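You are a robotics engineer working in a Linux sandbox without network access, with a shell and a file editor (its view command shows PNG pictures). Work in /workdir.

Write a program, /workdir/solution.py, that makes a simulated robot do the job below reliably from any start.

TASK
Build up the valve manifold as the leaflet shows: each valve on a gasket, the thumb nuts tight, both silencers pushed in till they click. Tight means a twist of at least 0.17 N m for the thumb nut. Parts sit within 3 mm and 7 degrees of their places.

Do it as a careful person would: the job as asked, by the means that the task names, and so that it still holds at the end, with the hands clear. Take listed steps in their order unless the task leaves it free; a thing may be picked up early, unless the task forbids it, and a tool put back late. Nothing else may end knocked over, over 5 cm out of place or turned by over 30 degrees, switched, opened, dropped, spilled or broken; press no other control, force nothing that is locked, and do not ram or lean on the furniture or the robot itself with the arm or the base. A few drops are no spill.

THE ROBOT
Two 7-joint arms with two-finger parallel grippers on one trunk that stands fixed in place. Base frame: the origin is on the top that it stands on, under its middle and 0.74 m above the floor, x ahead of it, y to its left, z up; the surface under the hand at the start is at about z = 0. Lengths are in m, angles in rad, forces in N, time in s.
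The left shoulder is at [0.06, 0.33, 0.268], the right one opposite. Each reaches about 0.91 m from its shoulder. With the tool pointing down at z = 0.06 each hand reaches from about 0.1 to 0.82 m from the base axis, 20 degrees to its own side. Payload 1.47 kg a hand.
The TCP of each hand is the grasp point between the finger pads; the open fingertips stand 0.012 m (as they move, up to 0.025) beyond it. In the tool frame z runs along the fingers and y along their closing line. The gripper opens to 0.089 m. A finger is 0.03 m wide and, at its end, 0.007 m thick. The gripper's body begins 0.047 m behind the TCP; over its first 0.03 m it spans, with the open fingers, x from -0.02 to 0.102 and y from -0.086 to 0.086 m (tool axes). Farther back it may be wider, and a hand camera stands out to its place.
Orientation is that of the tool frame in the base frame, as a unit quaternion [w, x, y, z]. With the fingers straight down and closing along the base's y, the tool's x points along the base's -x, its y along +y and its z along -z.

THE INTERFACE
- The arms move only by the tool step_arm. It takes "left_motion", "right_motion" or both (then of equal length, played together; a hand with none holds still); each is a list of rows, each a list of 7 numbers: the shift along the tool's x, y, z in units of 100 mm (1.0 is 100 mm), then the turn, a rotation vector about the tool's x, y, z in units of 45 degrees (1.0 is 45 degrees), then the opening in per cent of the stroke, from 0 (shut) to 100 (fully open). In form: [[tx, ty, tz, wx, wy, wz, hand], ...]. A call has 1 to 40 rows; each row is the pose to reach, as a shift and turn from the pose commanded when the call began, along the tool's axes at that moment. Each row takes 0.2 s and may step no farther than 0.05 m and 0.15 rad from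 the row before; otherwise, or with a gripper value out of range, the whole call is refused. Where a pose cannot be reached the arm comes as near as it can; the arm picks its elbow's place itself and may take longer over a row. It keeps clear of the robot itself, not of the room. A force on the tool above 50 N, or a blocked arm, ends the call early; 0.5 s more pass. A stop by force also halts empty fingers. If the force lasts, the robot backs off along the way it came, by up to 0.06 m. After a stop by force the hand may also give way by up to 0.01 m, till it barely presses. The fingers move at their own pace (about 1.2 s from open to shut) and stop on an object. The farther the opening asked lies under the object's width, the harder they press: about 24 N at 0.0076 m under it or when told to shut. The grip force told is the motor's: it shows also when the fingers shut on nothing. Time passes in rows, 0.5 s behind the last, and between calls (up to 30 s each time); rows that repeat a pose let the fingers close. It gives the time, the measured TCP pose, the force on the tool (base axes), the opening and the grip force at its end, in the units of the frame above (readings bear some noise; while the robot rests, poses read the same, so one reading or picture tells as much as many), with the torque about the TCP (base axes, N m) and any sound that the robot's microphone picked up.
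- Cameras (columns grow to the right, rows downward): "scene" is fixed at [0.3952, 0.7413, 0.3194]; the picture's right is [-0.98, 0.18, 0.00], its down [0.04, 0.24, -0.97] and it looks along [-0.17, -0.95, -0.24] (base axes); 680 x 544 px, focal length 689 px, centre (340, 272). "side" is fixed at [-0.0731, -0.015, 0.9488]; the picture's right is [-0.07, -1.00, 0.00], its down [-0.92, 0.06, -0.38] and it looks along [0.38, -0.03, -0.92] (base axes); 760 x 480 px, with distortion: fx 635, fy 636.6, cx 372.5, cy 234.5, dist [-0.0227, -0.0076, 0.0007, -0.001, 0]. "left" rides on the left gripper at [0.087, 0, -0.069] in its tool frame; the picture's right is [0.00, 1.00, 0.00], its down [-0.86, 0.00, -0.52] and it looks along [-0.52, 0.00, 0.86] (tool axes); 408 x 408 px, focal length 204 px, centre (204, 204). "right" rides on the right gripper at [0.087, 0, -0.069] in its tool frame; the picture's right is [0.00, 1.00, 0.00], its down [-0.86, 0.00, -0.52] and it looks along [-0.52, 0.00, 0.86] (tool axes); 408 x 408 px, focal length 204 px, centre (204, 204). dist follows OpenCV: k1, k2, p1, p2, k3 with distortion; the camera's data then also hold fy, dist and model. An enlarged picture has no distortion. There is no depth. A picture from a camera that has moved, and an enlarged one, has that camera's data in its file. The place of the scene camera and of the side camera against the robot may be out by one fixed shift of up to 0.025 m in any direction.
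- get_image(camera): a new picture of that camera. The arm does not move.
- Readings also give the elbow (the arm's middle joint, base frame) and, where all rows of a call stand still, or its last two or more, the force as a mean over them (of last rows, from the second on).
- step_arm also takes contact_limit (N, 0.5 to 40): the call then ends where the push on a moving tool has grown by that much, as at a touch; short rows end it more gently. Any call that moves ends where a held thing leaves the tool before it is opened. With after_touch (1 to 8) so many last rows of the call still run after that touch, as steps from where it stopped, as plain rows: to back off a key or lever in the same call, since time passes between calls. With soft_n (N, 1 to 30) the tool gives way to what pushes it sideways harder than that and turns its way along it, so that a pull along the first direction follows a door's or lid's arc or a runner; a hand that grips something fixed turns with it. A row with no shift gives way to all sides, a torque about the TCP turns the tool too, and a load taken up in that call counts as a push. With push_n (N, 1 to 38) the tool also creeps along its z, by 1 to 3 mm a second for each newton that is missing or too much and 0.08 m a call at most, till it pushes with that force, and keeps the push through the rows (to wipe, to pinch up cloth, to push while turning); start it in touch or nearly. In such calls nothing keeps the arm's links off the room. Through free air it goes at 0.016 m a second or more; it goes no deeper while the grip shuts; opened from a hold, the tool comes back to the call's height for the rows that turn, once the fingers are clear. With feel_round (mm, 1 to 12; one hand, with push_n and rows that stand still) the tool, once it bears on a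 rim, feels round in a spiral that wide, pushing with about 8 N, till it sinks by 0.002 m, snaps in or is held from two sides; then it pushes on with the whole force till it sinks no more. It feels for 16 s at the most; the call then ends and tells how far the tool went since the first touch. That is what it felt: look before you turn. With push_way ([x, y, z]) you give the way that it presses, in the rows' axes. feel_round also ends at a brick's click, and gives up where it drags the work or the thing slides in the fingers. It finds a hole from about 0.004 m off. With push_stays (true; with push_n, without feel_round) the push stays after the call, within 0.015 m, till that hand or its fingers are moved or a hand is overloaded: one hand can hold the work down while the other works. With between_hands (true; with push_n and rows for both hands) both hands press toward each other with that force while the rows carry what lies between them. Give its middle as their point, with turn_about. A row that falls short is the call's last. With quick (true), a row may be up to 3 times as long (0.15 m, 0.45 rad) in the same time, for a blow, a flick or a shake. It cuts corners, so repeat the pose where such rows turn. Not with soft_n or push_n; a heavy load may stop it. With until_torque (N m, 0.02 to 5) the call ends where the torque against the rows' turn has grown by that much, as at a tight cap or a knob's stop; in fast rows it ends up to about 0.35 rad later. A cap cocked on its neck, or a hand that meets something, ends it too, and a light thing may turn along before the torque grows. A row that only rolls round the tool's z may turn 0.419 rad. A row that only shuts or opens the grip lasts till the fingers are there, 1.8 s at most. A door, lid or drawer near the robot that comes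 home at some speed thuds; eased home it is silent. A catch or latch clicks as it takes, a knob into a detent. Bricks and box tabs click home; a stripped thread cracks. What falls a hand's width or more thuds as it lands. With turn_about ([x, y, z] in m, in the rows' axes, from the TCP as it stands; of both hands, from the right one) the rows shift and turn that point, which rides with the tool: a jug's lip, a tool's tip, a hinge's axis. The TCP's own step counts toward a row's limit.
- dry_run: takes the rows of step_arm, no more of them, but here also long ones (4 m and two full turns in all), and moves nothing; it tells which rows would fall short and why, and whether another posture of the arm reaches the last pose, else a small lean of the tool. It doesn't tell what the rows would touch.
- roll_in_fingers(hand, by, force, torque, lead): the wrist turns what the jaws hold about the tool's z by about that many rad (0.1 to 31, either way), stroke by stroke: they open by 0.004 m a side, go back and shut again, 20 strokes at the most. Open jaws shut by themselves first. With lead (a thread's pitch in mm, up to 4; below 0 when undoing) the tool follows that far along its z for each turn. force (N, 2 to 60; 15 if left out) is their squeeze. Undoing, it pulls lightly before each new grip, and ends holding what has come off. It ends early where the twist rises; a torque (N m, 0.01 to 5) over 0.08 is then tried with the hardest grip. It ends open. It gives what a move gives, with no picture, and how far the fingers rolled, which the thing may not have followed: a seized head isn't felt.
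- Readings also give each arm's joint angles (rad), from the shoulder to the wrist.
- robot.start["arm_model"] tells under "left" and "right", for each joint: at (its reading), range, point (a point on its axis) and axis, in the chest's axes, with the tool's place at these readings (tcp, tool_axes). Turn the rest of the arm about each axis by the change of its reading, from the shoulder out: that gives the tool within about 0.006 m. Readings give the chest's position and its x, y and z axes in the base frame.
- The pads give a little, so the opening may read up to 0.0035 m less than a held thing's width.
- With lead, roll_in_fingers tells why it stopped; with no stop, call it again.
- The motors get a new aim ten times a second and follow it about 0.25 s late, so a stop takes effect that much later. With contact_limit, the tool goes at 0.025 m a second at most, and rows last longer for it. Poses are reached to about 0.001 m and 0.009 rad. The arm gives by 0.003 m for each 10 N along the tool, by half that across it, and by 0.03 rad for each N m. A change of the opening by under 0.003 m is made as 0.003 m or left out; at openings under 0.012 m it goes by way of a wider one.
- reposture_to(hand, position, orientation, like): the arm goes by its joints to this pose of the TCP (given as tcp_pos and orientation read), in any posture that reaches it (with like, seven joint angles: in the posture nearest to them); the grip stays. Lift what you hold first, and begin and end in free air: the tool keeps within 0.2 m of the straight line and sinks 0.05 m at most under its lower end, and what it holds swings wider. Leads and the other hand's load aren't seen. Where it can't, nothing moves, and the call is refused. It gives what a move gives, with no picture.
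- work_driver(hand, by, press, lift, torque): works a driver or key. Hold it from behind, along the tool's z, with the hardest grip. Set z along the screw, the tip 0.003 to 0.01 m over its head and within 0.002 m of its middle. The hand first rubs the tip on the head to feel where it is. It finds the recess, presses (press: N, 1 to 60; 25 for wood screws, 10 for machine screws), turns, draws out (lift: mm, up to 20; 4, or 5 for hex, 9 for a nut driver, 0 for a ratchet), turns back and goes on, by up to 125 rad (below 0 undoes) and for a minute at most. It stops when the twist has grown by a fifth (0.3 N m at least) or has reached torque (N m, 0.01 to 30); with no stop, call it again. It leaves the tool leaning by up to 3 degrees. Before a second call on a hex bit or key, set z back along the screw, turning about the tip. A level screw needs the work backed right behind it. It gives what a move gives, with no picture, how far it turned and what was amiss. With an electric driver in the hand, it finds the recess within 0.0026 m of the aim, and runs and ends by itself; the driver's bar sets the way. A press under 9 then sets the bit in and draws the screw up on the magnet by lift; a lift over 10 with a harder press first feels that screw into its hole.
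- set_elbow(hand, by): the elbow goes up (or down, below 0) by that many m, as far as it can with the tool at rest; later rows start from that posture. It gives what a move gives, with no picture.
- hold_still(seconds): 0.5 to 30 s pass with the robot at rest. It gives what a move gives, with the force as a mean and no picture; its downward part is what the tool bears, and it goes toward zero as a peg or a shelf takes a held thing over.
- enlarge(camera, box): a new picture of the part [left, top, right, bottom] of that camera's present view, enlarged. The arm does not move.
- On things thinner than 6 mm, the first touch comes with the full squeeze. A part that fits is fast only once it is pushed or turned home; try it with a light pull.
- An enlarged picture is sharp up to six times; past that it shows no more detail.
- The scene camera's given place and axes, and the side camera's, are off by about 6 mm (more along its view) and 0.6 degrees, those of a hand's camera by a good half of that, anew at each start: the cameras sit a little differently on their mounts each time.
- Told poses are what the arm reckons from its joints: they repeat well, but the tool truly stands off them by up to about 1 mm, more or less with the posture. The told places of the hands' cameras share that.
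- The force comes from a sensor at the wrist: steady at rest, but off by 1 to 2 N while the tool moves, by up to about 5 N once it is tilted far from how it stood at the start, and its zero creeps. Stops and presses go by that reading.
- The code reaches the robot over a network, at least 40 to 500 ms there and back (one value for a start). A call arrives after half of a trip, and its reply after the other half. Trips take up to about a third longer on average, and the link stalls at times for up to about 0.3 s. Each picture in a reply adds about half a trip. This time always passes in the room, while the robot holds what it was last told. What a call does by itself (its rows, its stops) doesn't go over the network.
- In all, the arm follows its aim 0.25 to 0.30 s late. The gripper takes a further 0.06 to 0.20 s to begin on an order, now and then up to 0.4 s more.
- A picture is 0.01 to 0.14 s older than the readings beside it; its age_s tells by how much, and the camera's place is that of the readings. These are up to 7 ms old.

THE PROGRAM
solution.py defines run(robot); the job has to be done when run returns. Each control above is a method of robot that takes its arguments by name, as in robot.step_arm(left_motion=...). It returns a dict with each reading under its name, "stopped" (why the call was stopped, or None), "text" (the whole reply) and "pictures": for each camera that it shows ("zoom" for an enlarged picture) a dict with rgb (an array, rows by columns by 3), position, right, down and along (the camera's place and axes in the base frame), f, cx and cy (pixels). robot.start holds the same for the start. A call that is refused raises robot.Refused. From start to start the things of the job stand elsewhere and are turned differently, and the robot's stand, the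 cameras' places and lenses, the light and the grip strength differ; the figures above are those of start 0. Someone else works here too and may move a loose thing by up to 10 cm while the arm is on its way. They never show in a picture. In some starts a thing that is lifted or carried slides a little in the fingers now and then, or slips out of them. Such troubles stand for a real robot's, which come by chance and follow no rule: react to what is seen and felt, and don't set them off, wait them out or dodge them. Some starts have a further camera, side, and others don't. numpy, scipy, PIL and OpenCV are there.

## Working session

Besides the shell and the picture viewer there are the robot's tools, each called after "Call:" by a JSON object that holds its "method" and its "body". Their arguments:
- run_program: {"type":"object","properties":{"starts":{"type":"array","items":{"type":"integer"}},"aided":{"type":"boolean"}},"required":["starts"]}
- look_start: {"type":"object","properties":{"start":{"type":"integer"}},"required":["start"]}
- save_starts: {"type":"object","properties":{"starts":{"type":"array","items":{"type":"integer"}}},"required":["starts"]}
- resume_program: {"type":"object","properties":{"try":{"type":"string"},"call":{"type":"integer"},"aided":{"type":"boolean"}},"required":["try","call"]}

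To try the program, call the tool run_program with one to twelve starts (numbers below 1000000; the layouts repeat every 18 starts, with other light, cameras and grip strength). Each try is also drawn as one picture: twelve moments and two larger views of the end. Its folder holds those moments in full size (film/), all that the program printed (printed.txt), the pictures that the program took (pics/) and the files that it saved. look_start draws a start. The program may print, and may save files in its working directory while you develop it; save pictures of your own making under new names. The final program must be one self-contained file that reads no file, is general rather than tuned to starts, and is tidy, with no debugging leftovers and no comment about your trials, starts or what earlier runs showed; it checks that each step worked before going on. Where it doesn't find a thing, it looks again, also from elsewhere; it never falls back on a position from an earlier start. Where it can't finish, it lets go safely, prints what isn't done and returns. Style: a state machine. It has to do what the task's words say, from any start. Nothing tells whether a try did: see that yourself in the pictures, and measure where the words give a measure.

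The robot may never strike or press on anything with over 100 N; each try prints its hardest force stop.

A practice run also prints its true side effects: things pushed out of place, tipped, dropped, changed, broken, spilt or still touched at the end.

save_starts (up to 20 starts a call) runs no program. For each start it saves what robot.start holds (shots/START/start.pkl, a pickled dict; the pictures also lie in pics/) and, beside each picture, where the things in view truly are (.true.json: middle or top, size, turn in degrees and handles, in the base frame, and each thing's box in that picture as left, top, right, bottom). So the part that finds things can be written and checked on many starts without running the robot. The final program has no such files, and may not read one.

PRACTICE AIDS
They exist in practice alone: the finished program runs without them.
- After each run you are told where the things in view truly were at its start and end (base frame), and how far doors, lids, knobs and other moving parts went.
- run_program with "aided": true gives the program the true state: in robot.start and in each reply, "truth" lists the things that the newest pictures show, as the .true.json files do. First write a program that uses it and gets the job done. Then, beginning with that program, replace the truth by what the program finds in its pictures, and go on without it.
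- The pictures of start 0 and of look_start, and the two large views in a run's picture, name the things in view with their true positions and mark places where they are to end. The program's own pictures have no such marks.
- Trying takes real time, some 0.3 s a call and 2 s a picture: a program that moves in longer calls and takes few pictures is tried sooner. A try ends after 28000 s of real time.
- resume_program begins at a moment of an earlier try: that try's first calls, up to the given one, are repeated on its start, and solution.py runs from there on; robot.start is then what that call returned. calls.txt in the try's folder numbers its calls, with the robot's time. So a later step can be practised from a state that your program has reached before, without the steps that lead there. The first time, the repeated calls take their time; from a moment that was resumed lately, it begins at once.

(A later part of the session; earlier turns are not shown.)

```bash
cd /workdir && cat src/a_core.py
```

```text
"""Builds the valve manifold: gaskets, valves, thumb nuts, silencers.

Each hand calibrates its camera on the port pattern of the manifold. Parts are
found by colour and shape, measured by fitting edge models to enlarged
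pictures (where they lie, in the fingers and in place), and seated by feel.
"""
import heapq
import itertools
from dataclasses import dataclass, field
from enum import Enum, auto
from functools import cache, cached_property
from typing import Callable

import cv2
import numpy as np
from scipy.optimize import least_squares
from scipy.spatial import cKDTree
from scipy.spatial.transform import Rotation

MM = 1e-3
DEG = np.pi / 180


class Trouble(Exception):
    """A step did not work out."""


class OutOfReach(Trouble):
    """The arm reaches none of the poses that would do."""


# ------------------------------------------------------------------ poses (4 x 4)

def pose(rotation=np.eye(3), position=(0, 0, 0)):
    T = np.eye(4)
    T[:3, :3], T[:3, 3] = rotation, position
    return T


def shift(x=0.0, y=0.0, z=0.0):
    return pose(position=(x, y, z))


def turn(x=0.0, y=0.0, z=0.0):
    return pose(Rotation.from_rotvec([x, y, z]).as_matrix())


def nudge(v):
    """The pose of a shift v[:3] and a rotation vector v[3:]."""
    return pose(Rotation.from_rotvec(v[3:6]).as_matrix(), v[:3])


def as_vector(T):
    return np.r_[T[:3, 3], Rotation.from_matrix(T[:3, :3]).as_rotvec()]


def inv(T):
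    return pose(T[:3, :3].T, -T[:3, :3].T @ T[:3, 3])


def place(T, points):
    return np.asarray(points, float) @ T[:3, :3].T + T[:3, 3]


def wrap(angle):
    return (angle + np.pi) % (2 * np.pi) - np.pi


def unit(v):
    return v / (np.linalg.norm(v, axis=-1, keepdims=True) + 1e-12)


def flat(x, y, z, yaw=0.0):
    return shift(x, y, z) @ turn(z=yaw)


def alike(A, B):
    way = as_vector(inv(A) @ B)
    return np.linalg.norm(way[:3]) < 8 * MM and np.linalg.norm(way[3:]) < 0.4


def raised(T, by):
    return shift(z=by) @ T


DOWN = turn(y=np.pi)


def tool_pose(position, yaw=0.0, tilt=0.0):
    """Fingers down, looking along yaw; a tilt above 0 brings the camera over the fingers."""
    return flat(*position, yaw) @ DOWN @ turn(y=tilt)


# ------------------------------------------------------------------ the gripper

STROKE = 0.0889
FINGER_HALF_WIDTH = 15 * MM
LENS_F, LENS_SIZE = 204.3, 408
ELBOW_ROOM = 0.45  # farther out to its side, an elbow may meet the wall
PARKING, HUB = (0.32, 0.44, 0.28), (0.33, 0.12, 0.2)  # y toward the hand's own side
LENS_MOUNT = pose(np.array([[0, -0.855, -0.5186], [1, 0, 0], [0, -0.5186, 0.855]]), (0.087, 0, -0.07))


def tool_yaw(T):
    return np.arctan2(-T[0, 1], T[1, 1])


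def tool_tilt(T):
    return np.arctan2(T[2, 0], -T[2, 2])


def looking_at(point, distance, yaw, tilt):
    """The tool pose whose camera looks straight at the point."""
    T = tool_pose((0, 0, 0), yaw, tilt)
    return shift(*(point - place(T @ LENS_MOUNT, (0, 0, distance)))) @ T


def fingertip(opening):
    """How far the fingertips stand beyond the TCP; they swing on 55 mm links."""
    return np.sqrt(0.055 ** 2 - (0.0355 - (STROKE - opening) / 2) ** 2) - 0.030


def finger_boxes(opening):
    """The fingers as boxes: (low corner, high corner) in the tool frame."""
    inner, tip, half, boxes = opening / 2, fingertip(opening), FINGER_HALF_WIDTH, []
    for side in (-1, 1):
        for thick, low, high in ((0.008, tip - 0.008, tip), (0.012, tip - 0.04, tip - 0.008),
                                 (0.022, tip - 0.05, tip - 0.04), (0.038, -0.05, tip - 0.05)):
            y = sorted((side * inner, side * (inner + thick)))
            boxes.append(((-half, y[0], low), (half, y[1], high)))
    return boxes


def body_boxes(opening):
    """The gripper's body, its camera and the wrist."""
    half = max(opening / 2 + 0.042, 0.06)
    return [((-0.02, -half, -0.2), (0.045, half, -0.047)), ((0, -0.04, -0.15), (0.105, 0.04, -0.047)),
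            ((-0.06, -0.06, -0.32), (0.06, 0.06, -0.1))]


def lowest(tool, boxes):
    return place(tool, [corner for box in boxes for corner in itertools.product(*zip(*box))])[:, 2].min()


def gap_to(points, boxes):
    """How near the points come to the boxes; below 0 for a point within one."""
    low, high = np.transpose(boxes, (1, 0, 2))
    points = points[np.all((points > low.min(0) - 0.01) & (points < high.max(0) + 0.01), 1), None]
    beyond = np.maximum(low - points, points - high)
    return (np.linalg.norm(np.maximum(beyond, 0), axis=2) + np.minimum(beyond.max(2), 0)).min(initial=1)


def clearance(tool, opening, obstacles, floor=0.0):
    """How near the hand comes to the table and the obstacles (points). The fingers may touch what is no higher than floor."""
    local, body = place(inv(tool), obstacles), body_boxes(opening)
    return min(gap_to(local[obstacles[:, 2] > floor + 1.5 * MM], finger_boxes(opening)),
               gap_to(local, body) - 4 * MM, lowest(tool, body) - 4 * MM)


# ------------------------------------------------------------------ the arm

class Arm:
    """The joints of one arm. Along straight lines its elbow wanders, so long moves go to a posture worked out here."""

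    def __init__(self, model, chest, side):
        self.chest, self.side, self.zero = chest, side, np.array(model["at"])
        self.points, self.axes = np.array(model["point"]), unit(np.array(model["axis"]))
        self.low, self.high = np.array(model["range"]).T
        self.tool = pose(np.array(model["tool_axes"]).T, model["tcp"])

    def forward(self, joints):
        """The tool's pose, and a point and the axis of each joint."""
        T, points, axes = self.chest, [], []
        turns = Rotation.from_rotvec(self.axes * (joints - self.zero)[:, None]).as_matrix()
        for point, axis, rotation in zip(self.points, self.axes, turns):
            points.append(place(T, point))
            axes.append(T[:3, :3] @ axis)
            T = T @ pose(rotation, point - rotation @ point)
        return T @ self.tool, np.array(points), np.array(axes)

    def solve(self, target, joints):
        """From these joints on, those that reach the pose with the third one kept as it is; or None."""
        ease = np.array([1, 1, 0, 1, 1, 1, 3])
        for _ in range(30):
            T, points, axes = self.forward(joints)
            error = np.r_[target[:3, 3] - T[:3, 3], 0.25 * as_vector(target @ inv(T))[3:]]
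            if np.linalg.norm(error) < 0.5 * MM:
                return joints
            slopes = np.c_[np.cross(axes, T[:3, 3] - points), 0.25 * axes] * ease[:, None]
            joints = joints + ease * (slopes @ np.linalg.solve(slopes.T @ slopes + (1e-5 + 0.5 * error @ error) * np.eye(6), error))
        return None

    def elbow_out(self, joints):
        return self.side * self.forward(joints)[1][3, 1]

    def strain(self, joints):
        """The cost of how near this posture is to the limits of the arm and how far its elbow leans."""
        if joints is None:
            return np.inf
        shoulder, elbow, wrist = self.forward(joints)[1][[1, 3, 5]]
        aside = abs(unit(np.cross(wrist - shoulder, (0, 0, 1))) @ (elbow - shoulder))
        margins = np.r_[np.minimum(joints - self.low, self.high - joints), joints[1] + 1.3, joints[3] - 0.4, 3.11 - joints[3],
                        3 * (ELBOW_ROOM - self.side * elbow[1]), 3 * (0.22 - aside)]
        if margins.min() < 0.03:
            return np.inf
        return 30 * np.sum(np.maximum(0.25 - margins, 0) ** 2) + aside / 0.1 + abs(joints[6]) / 6

    def posture(self, first, then):
        """The easiest posture in the first pose from which the arm can go straight on to the other, as (strain, joints)."""
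        x, y, _ = first[:3, 3] - place(self.chest, self.points[0])
        best = np.inf, None
        for swivel in (0, 0.5, -0.5, 1, -1, 1.5, -1.5):
            if abs(swivel) >= best[0]:
                break
            joints = self.solve(first, np.array([-self.side * np.arctan2(y, x) - swivel, -0.2, swivel, 2.3, 0, 1.2, 0]))
            if joints is not None:
                joints[6] = wrap(joints[6])
                strain = abs(swivel) / 2 + max(self.strain(joints), self.strain(self.solve(then, joints)))
                best = min(best, (strain, joints), key=lambda pair: pair[0])
        return best


# ------------------------------------------------------------------ pictures

def behind(points, eye, low, high, margin):
    """Which points a block, grown by margin, hides from the eye."""
    rays = points - eye + 1e-12
    a, b = (np.subtract(low, margin) - eye) / rays, (np.add(high, margin) - eye) / rays
    enter, leave = np.minimum(a, b).max(-1), np.maximum(a, b).min(-1)
    return (enter < leave) & (enter < 1) & (leave > 0)


def hidden(points, eye, screens):
    """Which points the screens, blocks given as (frame, corners), hide from the eye."""
    return np.any([behind(place(inv(T), points), place(inv(T), eye), *box, 0.5 * MM) for T, box in screens], 0)


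class View:
    """One picture of a hand camera, with the corrected place of that camera."""

    def __init__(self, picture, correction, tool, opening):
        self.rgb = picture["rgb"].astype(np.float32)
        self.f, self.centre = picture["f"], np.array([picture["cx"], picture["cy"]])
        axes = Rotation.from_matrix(np.stack([picture["right"], picture["down"], picture["along"]], 1))
        self.told = pose(axes.as_matrix(), picture["position"])
        self.camera = self.told @ correction
        self.screens = [(tool, box) for box in finger_boxes(opening) + body_boxes(STROKE)[:1]]

    @property
    def eye(self):
        return self.camera[:3, 3]

    def depth(self, points):
        return (np.asarray(points) - self.eye) @ self.camera[:3, 2]

    def project(self, points):
        local = place(inv(self.camera), points)
        return self.centre + self.f * local[..., :2] / np.maximum(local[..., 2:], 1e-3)

    def on_level(self, pixels, z):
        """Where the rays of these pixels meet the level z."""
        xy = (np.asarray(pixels, float) - self.centre) / self.f
        rays = np.concatenate([xy, np.ones_like(xy[..., :1])], -1) @ self.camera[:3, :3].T
        return self.eye + rays * (z - self.eye[2]) / np.minimum(rays[..., 2:], -0.05)

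    def sees(self, points):
        """Which points are in the picture and not behind the gripper or another screen."""
        pixels = self.project(points)
        within = np.all((pixels > 2) & (pixels < np.array(self.rgb.shape[1::-1]) - 2), -1)
        return within & (self.depth(points) > 0.01) & ~hidden(points, self.eye, self.screens)

    def at(self, pixels, image=None):
        """The values of the picture, or of an image of its size, at these pixels."""
        image = self.rgb if image is None else image
        grid = (np.asarray(pixels) - 0.5).astype(np.float32)
        rows = grid.reshape(-1, grid.shape[-2], 2)
        values = cv2.remap(image, rows[..., 0], rows[..., 1], cv2.INTER_LINEAR, borderMode=cv2.BORDER_REPLICATE)
        return values.reshape(grid.shape[:-1] + image.shape[2:])


class Hand:
    """One arm with its gripper and camera. Moves are given as poses in the base frame."""

    def __init__(self, robot, name, readings, room):
        self.robot, self.name, self.readings, self.room = robot, name, readings, room
        self.side = 1 if name == "left" else -1
        chest = pose(np.transpose(readings["chest axes"]), readings["chest position"])
        self.arm = Arm(readings["arm_model"][name], chest, self.side)
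        self.out_of_reach = []        # poses that the arm turned out not to reach
        self.correction = np.eye(4)   # of the camera's told place
        self.manifold = None          # as this hand's camera and joints measure it
        self.load = None              # the part in the fingers, with its pose in the tool frame
        self.opening = self.width
        self.aim, self.samples = self.tcp, 1

    def reading(self, what):
        return self.readings[f"{self.name}_{what}"]

    @property
    def tcp(self):
        w, x, y, z = self.reading("orientation")
        return pose(Rotation.from_quat([x, y, z, w]).as_matrix(), self.reading("tcp_pos"))

    @property
    def width(self):
        return self.reading("grip_width")

    @property
    def joints(self):
        return np.array(self.reading("joint angles"))

    def call(self, control, **arguments):
        try:
            reply = getattr(self.robot, control)(**arguments)
        except self.robot.Refused as refusal:
            raise Trouble(f"{control} was refused: {refusal}") from None
        self.readings.update({key: value for key, value in reply.items() if key != "pictures"})
        return reply

    def resync(self):
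        """After a call that moves the commanded pose by itself, it is taken from the readings."""
        self.aim, self.samples = self.tcp, 1

    def rows_to(self, targets, step, spin):
        """Rows along straight lines through the targets, as poses."""
        poses, last = [], self.aim
        for target in targets:
            way = as_vector(inv(last) @ target)
            count = int(max(np.linalg.norm(way[:3]) / step, np.linalg.norm(way[3:]) / spin) + 0.999)
            poses += [last @ nudge(way * (i + 1) / count) for i in range(count)]
            last = target
        return poses or [last]

    def row(self, target):
        way = as_vector(inv(self.aim) @ target)
        return [*(way[:3] * 10), *(way[3:] / (np.pi / 4)), float(np.clip(100 * self.opening / STROKE, 0, 100))]

    def play(self, poses, **options):
        """Plays the poses as rows. Gives the reply of the last call made."""
        for first in range(0, len(poses), 40):
            part = poses[first:first + 40]
            reply = self.call("step_arm", **{f"{self.name}_motion": [self.row(T) for T in part]}, **options)
            if reply["stopped"] or "push_n" in options or "soft_n" in options:
                self.resync()
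                break
            self.aim = part[-1]
        return reply

    def go(self, *targets, step=0.04, spin=0.14, settle=2):
        """Moves through free air."""
        poses = self.rows_to(targets, step, spin)
        reply = self.play(poses + poses[-1:] * settle)
        if reply["stopped"]:
            raise Trouble(f"the {self.name} hand was stopped: {reply['stopped']}")
        error = as_vector(inv(self.aim) @ self.tcp)
        if np.linalg.norm(error[:3]) > 6 * MM or np.linalg.norm(error[3:]) > 3 * DEG:
            self.resync()
            raise Trouble(f"the {self.name} hand fell short of its pose")
        if settle:  # The joints stop in small steps around the commanded pose, so the readings' mean tells it.
            self.samples = min(self.samples + 1, 6)
            self.aim = self.aim @ nudge(error / self.samples)

    def headroom(self, T):
        """How far above all parts the hand and its load are in this pose."""
        load = place(T, self.load.points)[:, 2].min() if self.load else 1
        return min(lowest(T, finger_boxes(self.opening) + body_boxes(self.opening)), load) - self.room.clear_height

    def lifted(self, T, more=0.0):
        return raised(T, max(0.0, more - self.headroom(T)))

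    def strain(self, target):
        """The cost of travelling to the target; endless if the arm doesn't reach it."""
        if any(alike(target, T) for T in self.out_of_reach):
            return np.inf
        return self.arm.posture(self.lifted(target), target)[0]

    def swings_clear(self, start, end):
        """Whether the way through the joints from one posture to the other keeps hand and elbow off the room."""
        for joints in np.linspace(start, end, 15)[1:-1]:
            T = self.arm.forward(joints)[0]
            if (self.headroom(T) < -10 * MM or clearance(T, self.opening, self.room.fixed) < 0
                    or self.arm.elbow_out(joints) > max(ELBOW_ROOM + 0.02, self.arm.elbow_out(start))):
                return False
        return True

    def swing_over(self, target):
        """Goes up, and through the joints to above the target. Tells whether it found a way."""
        for more in np.arange(0, 0.2, 0.025):
            start, end = self.lifted(self.aim, more), self.lifted(target, more)
            first, last = self.arm.solve(start, self.joints), self.arm.posture(end, target)[1]
            if first is not None and last is not None and self.swings_clear(first, last):
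                break
        else:
            return False
        self.go(start, settle=0)
        qx, qy, qz, qw = Rotation.from_matrix(end[:3, :3]).as_quat()
        try:
            reply = self.call("reposture_to", hand=self.name, position=list(end[:3, 3]), orientation=[qw, qx, qy, qz], like=list(last))
        except Trouble:
            return False
        self.resync()
        if reply["stopped"]:
            raise Trouble(f"the {self.name} hand was stopped: {reply['stopped']}")
        return True

    def travel(self, target, above=0.0, settle=2):
        """Goes across all parts and comes down to above the target. Tells whether the arm reaches the target."""
        hub = tool_pose(np.multiply(HUB, (1, self.side, 1)), self.side * np.pi)
        if self.strain(target) < np.inf and (self.swing_over(target) or self.swing_over(hub) and self.swing_over(target)):
            if "fall short" not in self.call("dry_run", **{f"{self.name}_motion": [self.row(target)]})["text"]:
                self.go(raised(target, above), settle=settle)
                return True
        self.out_of_reach.append(target)
        return False

    def reach(self, options, above=0.0, settle=2):
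        """Travels to the cheapest of the options, which are (costs, target, ...), and gives it without its costs.

        The costs may be lazy: they are worked out one by one, as long as their option may be the cheapest.
        """
        queue = [(0.0, number, itertools.chain(costs, map(self.strain, option[:1])), option) for number, (costs, *option) in enumerate(options)]
        while queue and queue[0][0] < np.inf:
            total, number, costs, option = heapq.heappop(queue)
            cost = next(costs, None)
            if cost is not None:
                heapq.heappush(queue, (total + cost, number, costs, option))
            elif self.travel(option[0], above, settle):
                return option
        raise OutOfReach(f"the {self.name} arm reaches none of the poses that would do")

    def park(self):
        self.out_of_reach.clear()
        self.reach([([], tool_pose(np.multiply(PARKING, (1, self.side, 1)), self.side * yaw * DEG)) for yaw in (90, 45, 135)], settle=0)

    def feel(self, target, force, step=2 * MM):
        """Moves toward the target until the push has grown by force. Tells whether it touched."""
        return bool(self.play(self.rows_to([target], step, 0.05), contact_limit=force)["stopped"])

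    def grip(self, opening):
        self.opening = opening
        self.play([self.aim])

    def look(self, point=None, radius=None):
        """A picture of the hand's camera, enlarged to a ball around the point if one is given."""
        if point is None:
            picture = self.call("get_image", camera=self.name)["pictures"][self.name]
        else:
            x, y, z = place(inv(self.tcp @ LENS_MOUNT @ self.correction), point)
            z = max(z, 0.02)
            half = int(np.clip(LENS_F * radius * np.hypot(z, np.hypot(x, y)) / z ** 2, LENS_SIZE / 12, LENS_SIZE / 2))
            u, v = (int(np.clip(LENS_SIZE / 2 + LENS_F * c / z, half, LENS_SIZE - half)) for c in (x, y))
            picture = self.call("enlarge", camera=self.name, box=[u - half, v - half, u + half, v + half])["pictures"]["zoom"]
        return View(picture, self.correction, self.tcp, self.width)


# ------------------------------------------------------------------ edge models

def edges(points, along, across, sign):
    """Edge samples as rows: point, direction of the edge, way to its dark side, 1 if that side is known."""
    points = np.asarray(points, float)
    return np.c_[points, np.broadcast_to(along, points.shape), np.broadcast_to(across, points.shape), np.full(len(points), sign)]


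def ring(x, y, z, radius, dark=None, count=16, arc=(0, 2 * np.pi)):
    """A level circle, in mm; dark is "in", "out" or None."""
    a = arc[0] + (np.arange(count) + 0.5) / count * (arc[1] - arc[0])
    out = np.c_[np.cos(a), np.sin(a), np.zeros(count)]
    return edges((np.array([x, y, z]) + radius * out) * MM, np.cross([0, 0, 1], out), -out if dark == "in" else out, dark is not None)


def line(start, end, dark=(0, 0, 0), spacing=2.5):
    """A straight edge, in mm; dark is the way to its dark side."""
    start, end = np.array(start, float), np.array(end, float)
    count = max(2, int(np.linalg.norm(end - start) / spacing))
    points = start + (end - start) * ((np.arange(count) + 0.5) / count)[:, None]
    return edges(points * MM, unit(end - start), dark, any(dark))


def frame(x0, x1, y, z, dark=1):
    """A level rectangle, in mm, dark outside (1), inside (-1) or either (0)."""
    return np.vstack([line((x0, -y, z), (x1, -y, z), (0, -dark, 0)), line((x0, y, z), (x1, y, z), (0, dark, 0)),
                      line((x0, -y, z), (x0, y, z), (-dark, 0, 0)), line((x1, -y, z), (x1, y, z), (dark, 0, 0))])


def edge_normals(view, samples, T):
    """The samples' pixels, the directions of their edges in the picture and the ways to their dark sides."""
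    points = place(T, samples[:, :3])
    pixels = view.project(points)
    along = unit(view.project(points + 1e-4 * samples[:, 3:6] @ T[:3, :3].T) - pixels)
    across = view.project(points + 1e-4 * samples[:, 6:9] @ T[:3, :3].T) - pixels
    normals = along[:, ::-1] * [1, -1]
    return pixels, along, normals * np.where(np.sum(normals * across, 1) < 0, -1, 1)[:, None]


def find_edges(view, channel, samples, T, reach):
    """Seeks each visible sample's edge across its image. Gives samples, normals, pixels found and contrasts."""
    samples = samples[view.sees(place(T, samples[:, :3]))]
    if not len(samples):
        return samples, np.zeros((0, 2)), np.zeros((0, 2)), np.zeros(0)
    pixels, along, normals = edge_normals(view, samples, T)
    span = max(reach * view.f / view.depth(T[:3, 3]), 2.5)
    offsets = np.linspace(-span, span, 25)
    gap = max(1.0, span / 12)
    smooth = cv2.GaussianBlur(view.rgb, (0, 0), 0.8 * gap)
    probes = pixels[:, None] + offsets[:, None] * normals[:, None]
    drop = sum(view.at(probes - gap * normals[:, None] + k * along[:, None], smooth)
               - view.at(probes + gap * normals[:, None] + k * along[:, None], smooth) for k in (-1.5, 0, 1.5)) / 3
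    strength = np.where(samples[:, 9:] > 0, drop @ channel, np.linalg.norm(drop, axis=2) / np.sqrt(3))
    peak = (strength[:, 1:-1] >= strength[:, :-2]) & (strength[:, 1:-1] > strength[:, 2:])
    best = 1 + np.argmax(np.where(peak, strength[:, 1:-1], 0) * (1 - 0.6 * (offsets[1:-1] / span) ** 2), 1)
    rows = np.arange(len(best))
    before, top, after = (strength[rows, best + k] for k in (-1, 0, 1))
    fine = np.clip(0.5 * (before - after) / np.minimum(before - 2 * top + after, -1e-6), -0.5, 0.5)
    found = pixels + (offsets[best] + fine * (offsets[1] - offsets[0]))[:, None] * normals
    return samples, normals, found, np.where(peak[rows, best - 1], top, 0)


@dataclass
class Fit:
    pose: np.ndarray
    share: float = 0.0  # of the model's visible edge samples that were found
    count: int = 1      # of these samples

    @property
    def merit(self):
        """Of two poses that fit alike, the better one explains more of the picture."""
        return self.count * (self.share - 0.5)


def fit_edges(views, model, channel, guess, slack, reaches=(3, 2, 1, 0.6), faint=3.0):
    """Moves the guessed pose until the model's edges lie on those in the views.

    model gives the edge samples for an eye in the part's frame. slack is how far the guess may be
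    out, along (mm) and about (degrees) the part's axes.
    """
    slack = np.array(slack) * np.repeat([MM, DEG], 3) + 1e-7
    v = np.zeros(6)

    def misses(v, matches):
        T = guess @ nudge(v)
        return np.concatenate([np.sum((view.project(place(T, s[:, :3])) - found) * normals, 1)
                               * view.depth(place(T, s[:, :3])) / view.f for view, (s, normals, found, _) in matches])

    for reach in reaches:
        T = guess @ nudge(v)
        matches = [(view, find_edges(view, channel, model(place(inv(T), view.eye)), T, reach * MM)) for view in views]
        contrast = np.concatenate([match[3] for _, match in matches])
        if np.sum(contrast > faint) < 10:
            return Fit(T)
        trust = np.clip(contrast / faint - 0.7, 0, 1)
        for width in np.array([0.6, 0.3, 0.2, 0.2]) * reach * MM:
            miss = misses(v, matches)
            slopes = np.stack([(misses(v + 1e-5 * e, matches) - miss) / 1e-5 for e in np.eye(6)], 1)
            weights = trust / (1 + (miss / width) ** 2) ** 2 / (2 * width) ** 2
            v = v - np.linalg.solve(slopes.T @ (weights[:, None] * slopes) + np.diag(slack ** -2),
                                    slopes.T @ (weights * miss) + v / slack ** 2)
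    pixel = np.concatenate([view.depth(place(T, match[0][:, :3])) / view.f for view, match in matches])
    return Fit(guess @ nudge(v), np.mean((contrast > faint) & (np.abs(misses(v, matches)) < 0.3 * MM + 0.5 * pixel)), len(contrast))


GREY = np.full(3, 1 / 3)
```

```bash
cd /workdir && cat src/b_manifold.py src/d_room.py
```

```text
# ------------------------------------------------------------------ the manifold
# Its frame: origin at the foot of the middle stud, x away from the fittings, y toward station 1.

MANIFOLD_TOP = 33.5 * MM
STATIONS = (50, 0, -50)
EXHAUSTS = (104, -104)
STUD_HEIGHT = 42 * MM
STATION_PORTS = [(x, y) for x in (-11, 11, 21) for y in (-5, 5)]
PORTS = np.array([(x, y + station, 0) for station in STATIONS for x, y in STATION_PORTS]) * MM


def port_spots(view):
    """The pixels of round black spots on bare metal that have the size of the manifold's ports."""
    scale = view.f / max(view.eye[2] - MANIFOLD_TOP, 0.05)
    around = cv2.medianBlur(view.rgb.astype(np.uint8), 2 * int(7 * MM * scale) + 3).astype(np.float32) + 1
    shade = cv2.GaussianBlur(view.rgb.mean(2), (0, 0), 0.6) / around.mean(2)
    window = np.ones((2 * int(3 * MM * scale) + 1,) * 2, np.uint8)
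    deepest = cv2.erode(shade, window)
    darkness = np.where((deepest < 0.7) & (around.min(2) > 0.7 * around.max(2)), 0.5 * (1 + deepest) - shade, -0.2)
    dark = cv2.resize(darkness, None, fx=3, fy=3, interpolation=cv2.INTER_CUBIC) > 0
    spots = []
    for outline in cv2.findContours(dark.astype(np.uint8), cv2.RETR_LIST, cv2.CHAIN_APPROX_NONE)[0]:
        if not 12 < len(outline) < 600:
            continue
        rim = view.on_level((outline[:, 0] + 0.5) / 3, MANIFOLD_TOP)[:, :2]
        middle = rim.mean(0)
        a, b, c = np.linalg.lstsq(np.c_[2 * (rim - middle), np.ones(len(rim))], np.sum((rim - middle) ** 2, 1), rcond=None)[0]
        radii = np.linalg.norm(rim - middle - (a, b), axis=1)
        if 1.5 * MM < radii.mean() < 2.5 * MM + 0.5 / scale and radii.std() < 0.1 * MM + 0.15 / scale:
            spots.append(view.project(np.r_[middle + (a, b), MANIFOLD_TOP]))
    return np.reshape(spots, (-1, 2))


def match_ports(spots, near=None):
    """Lays the port pattern on spots (x, y). Gives the manifold's pose and (spot, port) pairs, or None."""
    best = (12 if near is None else 7, None)  # unless its place is known, all three stations have to show
    spots, ports = spots[:, 0] + 1j * spots[:, 1], PORTS[:, 0] + 1j * PORTS[:, 1]
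    for i, j in itertools.permutations(range(len(spots)), 2):
        for pitch in (6, 12):
            factor = (spots[j] - spots[i]) / (ports[pitch] - ports[0])
            if abs(abs(factor) - 1) > 0.12:
                continue
            for k in range(len(ports) - pitch):
                origin = spots[i] - factor * ports[k]
                if near is not None and abs(origin - complex(*near[:2, 3])) > 20 * MM:
                    continue
                gaps = np.abs(spots[:, None] - origin - factor * ports)
                hits = gaps.min(1) < 1.5 * MM
                worth = hits.sum() - gaps.min(1)[hits].mean() / (2 * MM)
                if worth > best[0]:
                    pairs = np.c_[np.flatnonzero(hits), gaps.argmin(1)[hits]]
                    best = (worth, (flat(origin.real, origin.imag, MANIFOLD_TOP, np.angle(factor)), pairs))
    return best[1]


def sight_ports(view, near=None):
    """The manifold's rough pose in this view, with the pixels of the ports seen and their places on it."""
    pixels = port_spots(view)
    match = match_ports(view.on_level(pixels, MANIFOLD_TOP), near)
    return match and (match[0], pixels[match[1][:, 0]], PORTS[match[1][:, 1]])


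def solve_camera(sightings, rough):
    """The camera's offset from its told place and the manifold's pose, from (view, pixels, ports) sightings."""
    def manifold(x):
        return rough @ nudge(x[6:])

    def misses(x):
        rows = [x[:3] / (4 * MM), x[3:6] / (0.5 * DEG), [x[8] / (1 * MM)], x[9:11] / (0.15 * DEG)]
        for view, pixels, ports in sightings:
            view.camera = view.told @ nudge(x[:6])
            points = place(manifold(x), ports)
            rows.append((view.on_level(pixels, points[:, 2:]) - points)[:, :2].ravel() / (0.4 * MM))
        return np.concatenate(rows)

    solution = least_squares(misses, np.zeros(12), x_scale=1e-3, loss="soft_l1", f_scale=1.5)
    return nudge(solution.x[:6]), manifold(solution.x), np.std(misses(solution.x)[9:]) * 0.4 * MM


# ------------------------------------------------------------------ room to move

YELLOW_TRAY_POINTS = np.vstack([frame(-x, x, y, 12)[:, :3] for x, y in ((74.5, 92), (72, 89.5))]
                               + [ring(35, y, z, r)[:, :3] for y in (-30, 30) for z in (14, 22) for r in (4, 8)]
                               + [ring(-35, y, 11, 2, count=4)[:, :3] for y in (-54, 0, 54)])
GREY_TRAY_POINTS = np.vstack([frame(-50 + rim, 160 - rim, 92 - rim, 13)[:, :3] for rim in (0, 3)]  # about its middle rib
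                             + [slab(-25, 25, y - 5, y + 5, 17) for y in (-54, 0, 54)])
ROBOT_POINTS = np.vstack([ring(x, y, z, radius, count=36)[:, :3] for z in range(10, 340, 15)
                          for x, y, radius in ((60, 330, 70), (60, -330, 70), (20, 0, 70))])


class Room:
    """What is known to stand where, as points that a hand has to keep off."""

    def __init__(self):
        self.fixed, self.trays = ROBOT_POINTS, {}
        self.manifold = self.yellow_tray = self.leaflet_foot = None
        self.loose = []
        self.built = []  # with their poses on the manifold

    def furnish(self, manifold):
        """Keeps the hands off what stands around the manifold: the leaflet, the wall and all that is beyond the trays."""
        self.manifold, self.leaflet_foot = manifold, manifold[:3, 3] * (1, 1, 0) + (0.135, 0, 0)
        leaflet = slab(0, 193, -260, 260, 0, 10) @ np.array([[1, 0, 1.4], [0, 1, 0], [0, 0, 0]])
        beyond_trays = [slab(-285, 215, *sorted((side * near, side * far)), z, 15)
                        for side in (-1, 1) for near, far, z in ((390, 430, 50), (430, 620, 120))]
        wall = grid(range(-285, 215, 20), [-620], range(120, 400, 20))
        self.fixed = np.vstack([ROBOT_POINTS, np.vstack([leaflet, wall, *beyond_trays]) + self.leaflet_foot])

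    def note_parts(self, view, parts):
        """The parts found in the view replace those that were known there. On and by the manifold, too much looks like a part."""
        self.loose = [part for part in self.loose if not view.sees(part.points).all()]
        for part in reversed(parts):
            x, y, _ = np.abs(place(inv(self.manifold), part.middle))
            if part.sureness > 0.7 and (x > 0.06 or y > 0.135) and self.may_be_loose(part, 9 * MM):
                self.note_part(part)

    def note_part(self, part):
        self.loose = [part] + self.others(part)

    def note_trays(self, view):
        """The yellow tray shows by its colour, the grey one by the row of gaskets on its ribs."""
        tray = find_tray(view)
        if tray is not None:
            self.yellow_tray, self.trays["yellow"] = tray, place(tray, YELLOW_TRAY_POINTS)
        row = sorted((part.middle for part in self.loose if part.kind is GASKET), key=lambda middle: middle[1])
        if len(row) == 3 and abs(np.linalg.norm(row[2] - row[0]) - 108 * MM) < 5 * MM:
            (x, y, _), (dx, dy, _) = np.mean(row, 0), row[2] - row[0]
            self.trays["grey"] = place(flat(x, y, 0, np.arctan2(-dx, dy)), GREY_TRAY_POINTS)

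    @property
    def clear_height(self):
        """Above this, a hand is clear of the manifold, the trays and all parts."""
        return max([0.1] + [part.points[:, 2].max() + 20 * MM for part in self.loose])

    def others(self, part):
        return [other for other in self.loose if np.linalg.norm((other.middle - part.middle)[:2]) > 12 * MM]

    def obstacles(self, parts):
        on_manifold = np.vstack([MANIFOLD.bulk] + [part.points for part in self.built])
        return np.vstack([self.fixed, place(self.manifold, on_manifold), *self.trays.values()] + [part.points for part in parts])

    @property
    def solids(self):
        """The manifold and what is built on it as boxes in its frame."""
        return [np.multiply(box, MM) for box in (MANIFOLD_BODY, *FITTINGS)] + [(part.points.min(0), part.points.max(0)) for part in self.built]

    @property
    def screens(self):
        return [(self.manifold, (low + 2 * MM, high - 2 * MM)) for low, high in self.solids]

    def hidden_share(self, part, tool):
        """How much of the part the manifold hides from the camera with the tool in this pose."""
        return np.mean(hidden(part.points, (tool @ LENS_MOUNT)[:3, 3], self.screens))

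    def floor(self, view, pixels, rise):
        """The height of what parts lie on whose middles show at these pixels, rise above it."""
        heights = np.full(len(pixels), TRAY_FLOOR)
        for low, high in self.solids:
            top = self.manifold[2, 3] + high[2]
            over = place(inv(self.manifold), view.on_level(pixels, top + rise))
            heights[np.all((over > low - 2 * MM) & (over < high + 2 * MM), 1, where=[True, True, False]) & (top > heights)] = top
        return heights

    def may_be_loose(self, part, doubt):
        """Not if it is built in, drawn on the leaflet, in a basket, or sunk in something by more than the doubt about its place."""
        x, y, _ = part.middle - self.leaflet_foot
        points = np.vstack([part.points, part.middle])
        gaps = [(place(self.manifold, other.middle) - part.middle)[:2] for other in self.built if other.kind is part.kind]
        return ((x < 0 or abs(y) > 0.23) and abs(y) < 0.44 and all(np.linalg.norm(gap) > 12 * MM for gap in gaps)
                and min(gap_to(place(inv(self.manifold), points), self.solids), points[:, 2].min()) > -doubt)

    def spare_places(self, kind):
        """Where a part may be set aside, as (cost, place). Round ones may roll, so they go into their tray if they can."""
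        places = [(4.0, place(self.manifold, (0, y * MM, 0))) for y in (92, -92)]
        places += [(6.0, spot * (1, 1, 0)) for spot in place(self.manifold, grid([-105], (-120, -60, 0, 60, 120), [0]))]
        if kind.is_round and self.yellow_tray is not None:
            places += [(np.linalg.norm(spot) / 0.1, place(self.yellow_tray, spot + TRAY_FLOOR * Z)) for spot in slab(-40, 40, -60, 60, 0, 12)]
        return places


def crowding(tool, opening, obstacles, floor):
    """Nothing for a gap of 5 mm between hand and obstacles, a little for a narrower one and a lot for an overlap."""
    gap = clearance(tool, opening, obstacles, floor) / MM
    return 3 * max(0.0, 1 - gap / 5) + 10 * max(0.0, 0.5 - gap) if gap > -4 else np.inf


# ------------------------------------------------------------------ grasps
# A part that doesn't lie as it is built in is gripped with a tilt and put down with the opposite one.

REGRIP_COST = 10


@dataclass(eq=False)
class Grasp:
    """The pads close on the part's grip and reach past it by depth, with gap on either side as they come."""
    part: Part
    grip: Grip
    frame: np.ndarray  # at the grip's point: y is the closing line and z the way in
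    tilt: float
    depth: float
    gap: float

    @property
    def width(self):
        return self.grip.width * MM

    @property
    def opening(self):
        return min(self.width + 2 * self.gap, STROKE)

    @cached_property
    def tool(self):
        sine, cosine = abs(np.sin(self.tilt)), np.cos(self.tilt)
        along_tip = min(self.depth / (sine + 1e-9), 2 * FINGER_HALF_WIDTH)
        up_the_sides = (2 * self.depth - along_tip * sine) / cosine
        return self.frame @ turn(y=self.tilt) @ shift(np.copysign(FINGER_HALF_WIDTH - along_tip / 2, self.tilt), 0,
                                                      up_the_sides / 2 - fingertip(self.width))

    @property
    def load(self):
        """The part with its pose in the tool frame."""
        return Part(self.part.kind, inv(self.tool) @ self.part.pose)

    def backed(self, by):
        return shift(*-by * self.frame[:3, 2]) @ self.tool


def twins(part):
    """The poses that the part may be said to have: a round one is turned about its axis until its y is level."""
    if part.kind.is_round:
        x, y, z = part.pose[2, :3]
        spins = np.arange(0, 180, 15) * DEG if abs(z) > np.cos(12 * DEG) else [0]
        return [part.pose @ turn(z=np.arctan2(y, x) + spin) for spin in spins]
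    return [part.pose] + [part.pose @ shift(z=GASKET_THICK) @ turn(x=np.pi)] * (part.kind is GASKET)


def grasps(part):
    """The ways to grip the part, as (cost, grasp)."""
    for T, grip, way in itertools.product(twins(part), part.kind.grips, (1, -1)):
        closing = way * T[:3, :3] @ grip.axis
        if abs(closing[2]) < np.sin(46 * DEG):
            inward = unit(closing[2] * closing - Z)
            frame = pose(np.c_[np.cross(closing, inward), closing, inward], place(T, np.multiply(grip.point, MM)))
            for tilt, depth, gap in itertools.product((0, 12, 24, 35, 45, 55, -12, -24), grip.depths, (5, 3.5, 2.5)):
                yield (grip.cost + abs(tilt) / 15 + (grip.depths[0] - depth) / 3 + 4 * abs(closing[2]),
                       Grasp(Part(part.kind, T), grip, frame, tilt * DEG, depth * MM, gap * MM))


def awkwardness(tool):
    """The cost of putting something down with the tool in this attitude; endless if that can't be done."""
    tilt = tool_tilt(tool) / DEG
    return max(0.0, abs(tilt) - 35) / 4 if abs(tool[2, 1]) < 0.3 and -50 < tilt < 60 else np.inf


def finger_level(load, width):
    """How low the fingers reach in the frame of the part that they hold."""
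    return lowest(inv(load.pose), finger_boxes(width))


def seat_cost(load, width):
    """The cost of building the part in as it is held; endless if that can't be done."""
    spare = (finger_level(load, width) - load.kind.lowest_finger) / MM
    return max(0.0, 4 - spare) + awkwardness(inv(load.pose)) if spare > 0 else np.inf


def rests_in_reach(load):
    """How the held part can be put down, as (cost, its pose with its middle over the origin)."""
    for up, regrips in load.kind.rests:
        rest = upward(up)
        cost = REGRIP_COST * regrips + awkwardness(rest @ inv(load.pose))
        if cost < np.inf:
            yield cost, raised(rest, load.kind.rest_height(rest[:3, :3])) @ shift(*-load.kind.middle)


def onward_cost(grasp, reluctance=0.0):
    """What it costs to bring the part to its seat from this grasp, at once or by setting it aside."""
    cost = seat_cost(grasp.load, grasp.width)
    if cost < np.inf:
        return cost
    return 8 + reluctance + min((cost for cost, _ in rests_in_reach(grasp.load)), default=np.inf)


def shoves(part, manifold):
    """The ways to push the part with the edge of one finger or of both, as (the tool's pose behind it, the way, the opening)."""
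    for yaw in np.arange(0, 360, 15) * DEG:
        heading = shift(*part.middle) @ pose(manifold[:3, :3]) @ turn(z=yaw)
        points = place(inv(heading), part.points)
        back, top = points[:, 0].min() - FINGER_HALF_WIDTH - 5 * MM, points[:, 2].max()
        for (opening, aside), level, facing in itertools.product(((0, 0), (38, 24), (38, -24)), (0, 0.5), (0, np.pi)):
            start = heading @ tool_pose((back, aside * MM, level * top + fingertip(opening * MM)), facing)
            for length in (30, 50, 70, 90):
                yield start, length * MM * heading[:3, 0], opening * MM


def shove_cost(part, way, obstacles):
    """The cost of pushing the part this way, and of how little room it has then; endless if something is in its way.

    A round part may roll on, so it is not sent toward the table's open edge on the robot's side.
    """
    if part.kind.is_round and unit(way)[0] < -0.3:
        return np.inf
    heading = flat(*part.middle, np.arctan2(way[1], way[0]))
    points, length = place(inv(heading), part.points), np.linalg.norm(way)
    lane = (np.r_[0, points[:, 1].min(), points[:, 2].min() + 2 * MM], points.max(0) + length * X)
    overlap = -gap_to(place(inv(heading), obstacles), [lane]) / MM
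    room = cKDTree(obstacles[:, :2]).query((part.points + way)[:, :2])[0].min() / MM
    return length / (30 * MM) + max(0.0, 25 - room) / 2 + 3 * max(0.0, overlap) if overlap < 3 else np.inf
```

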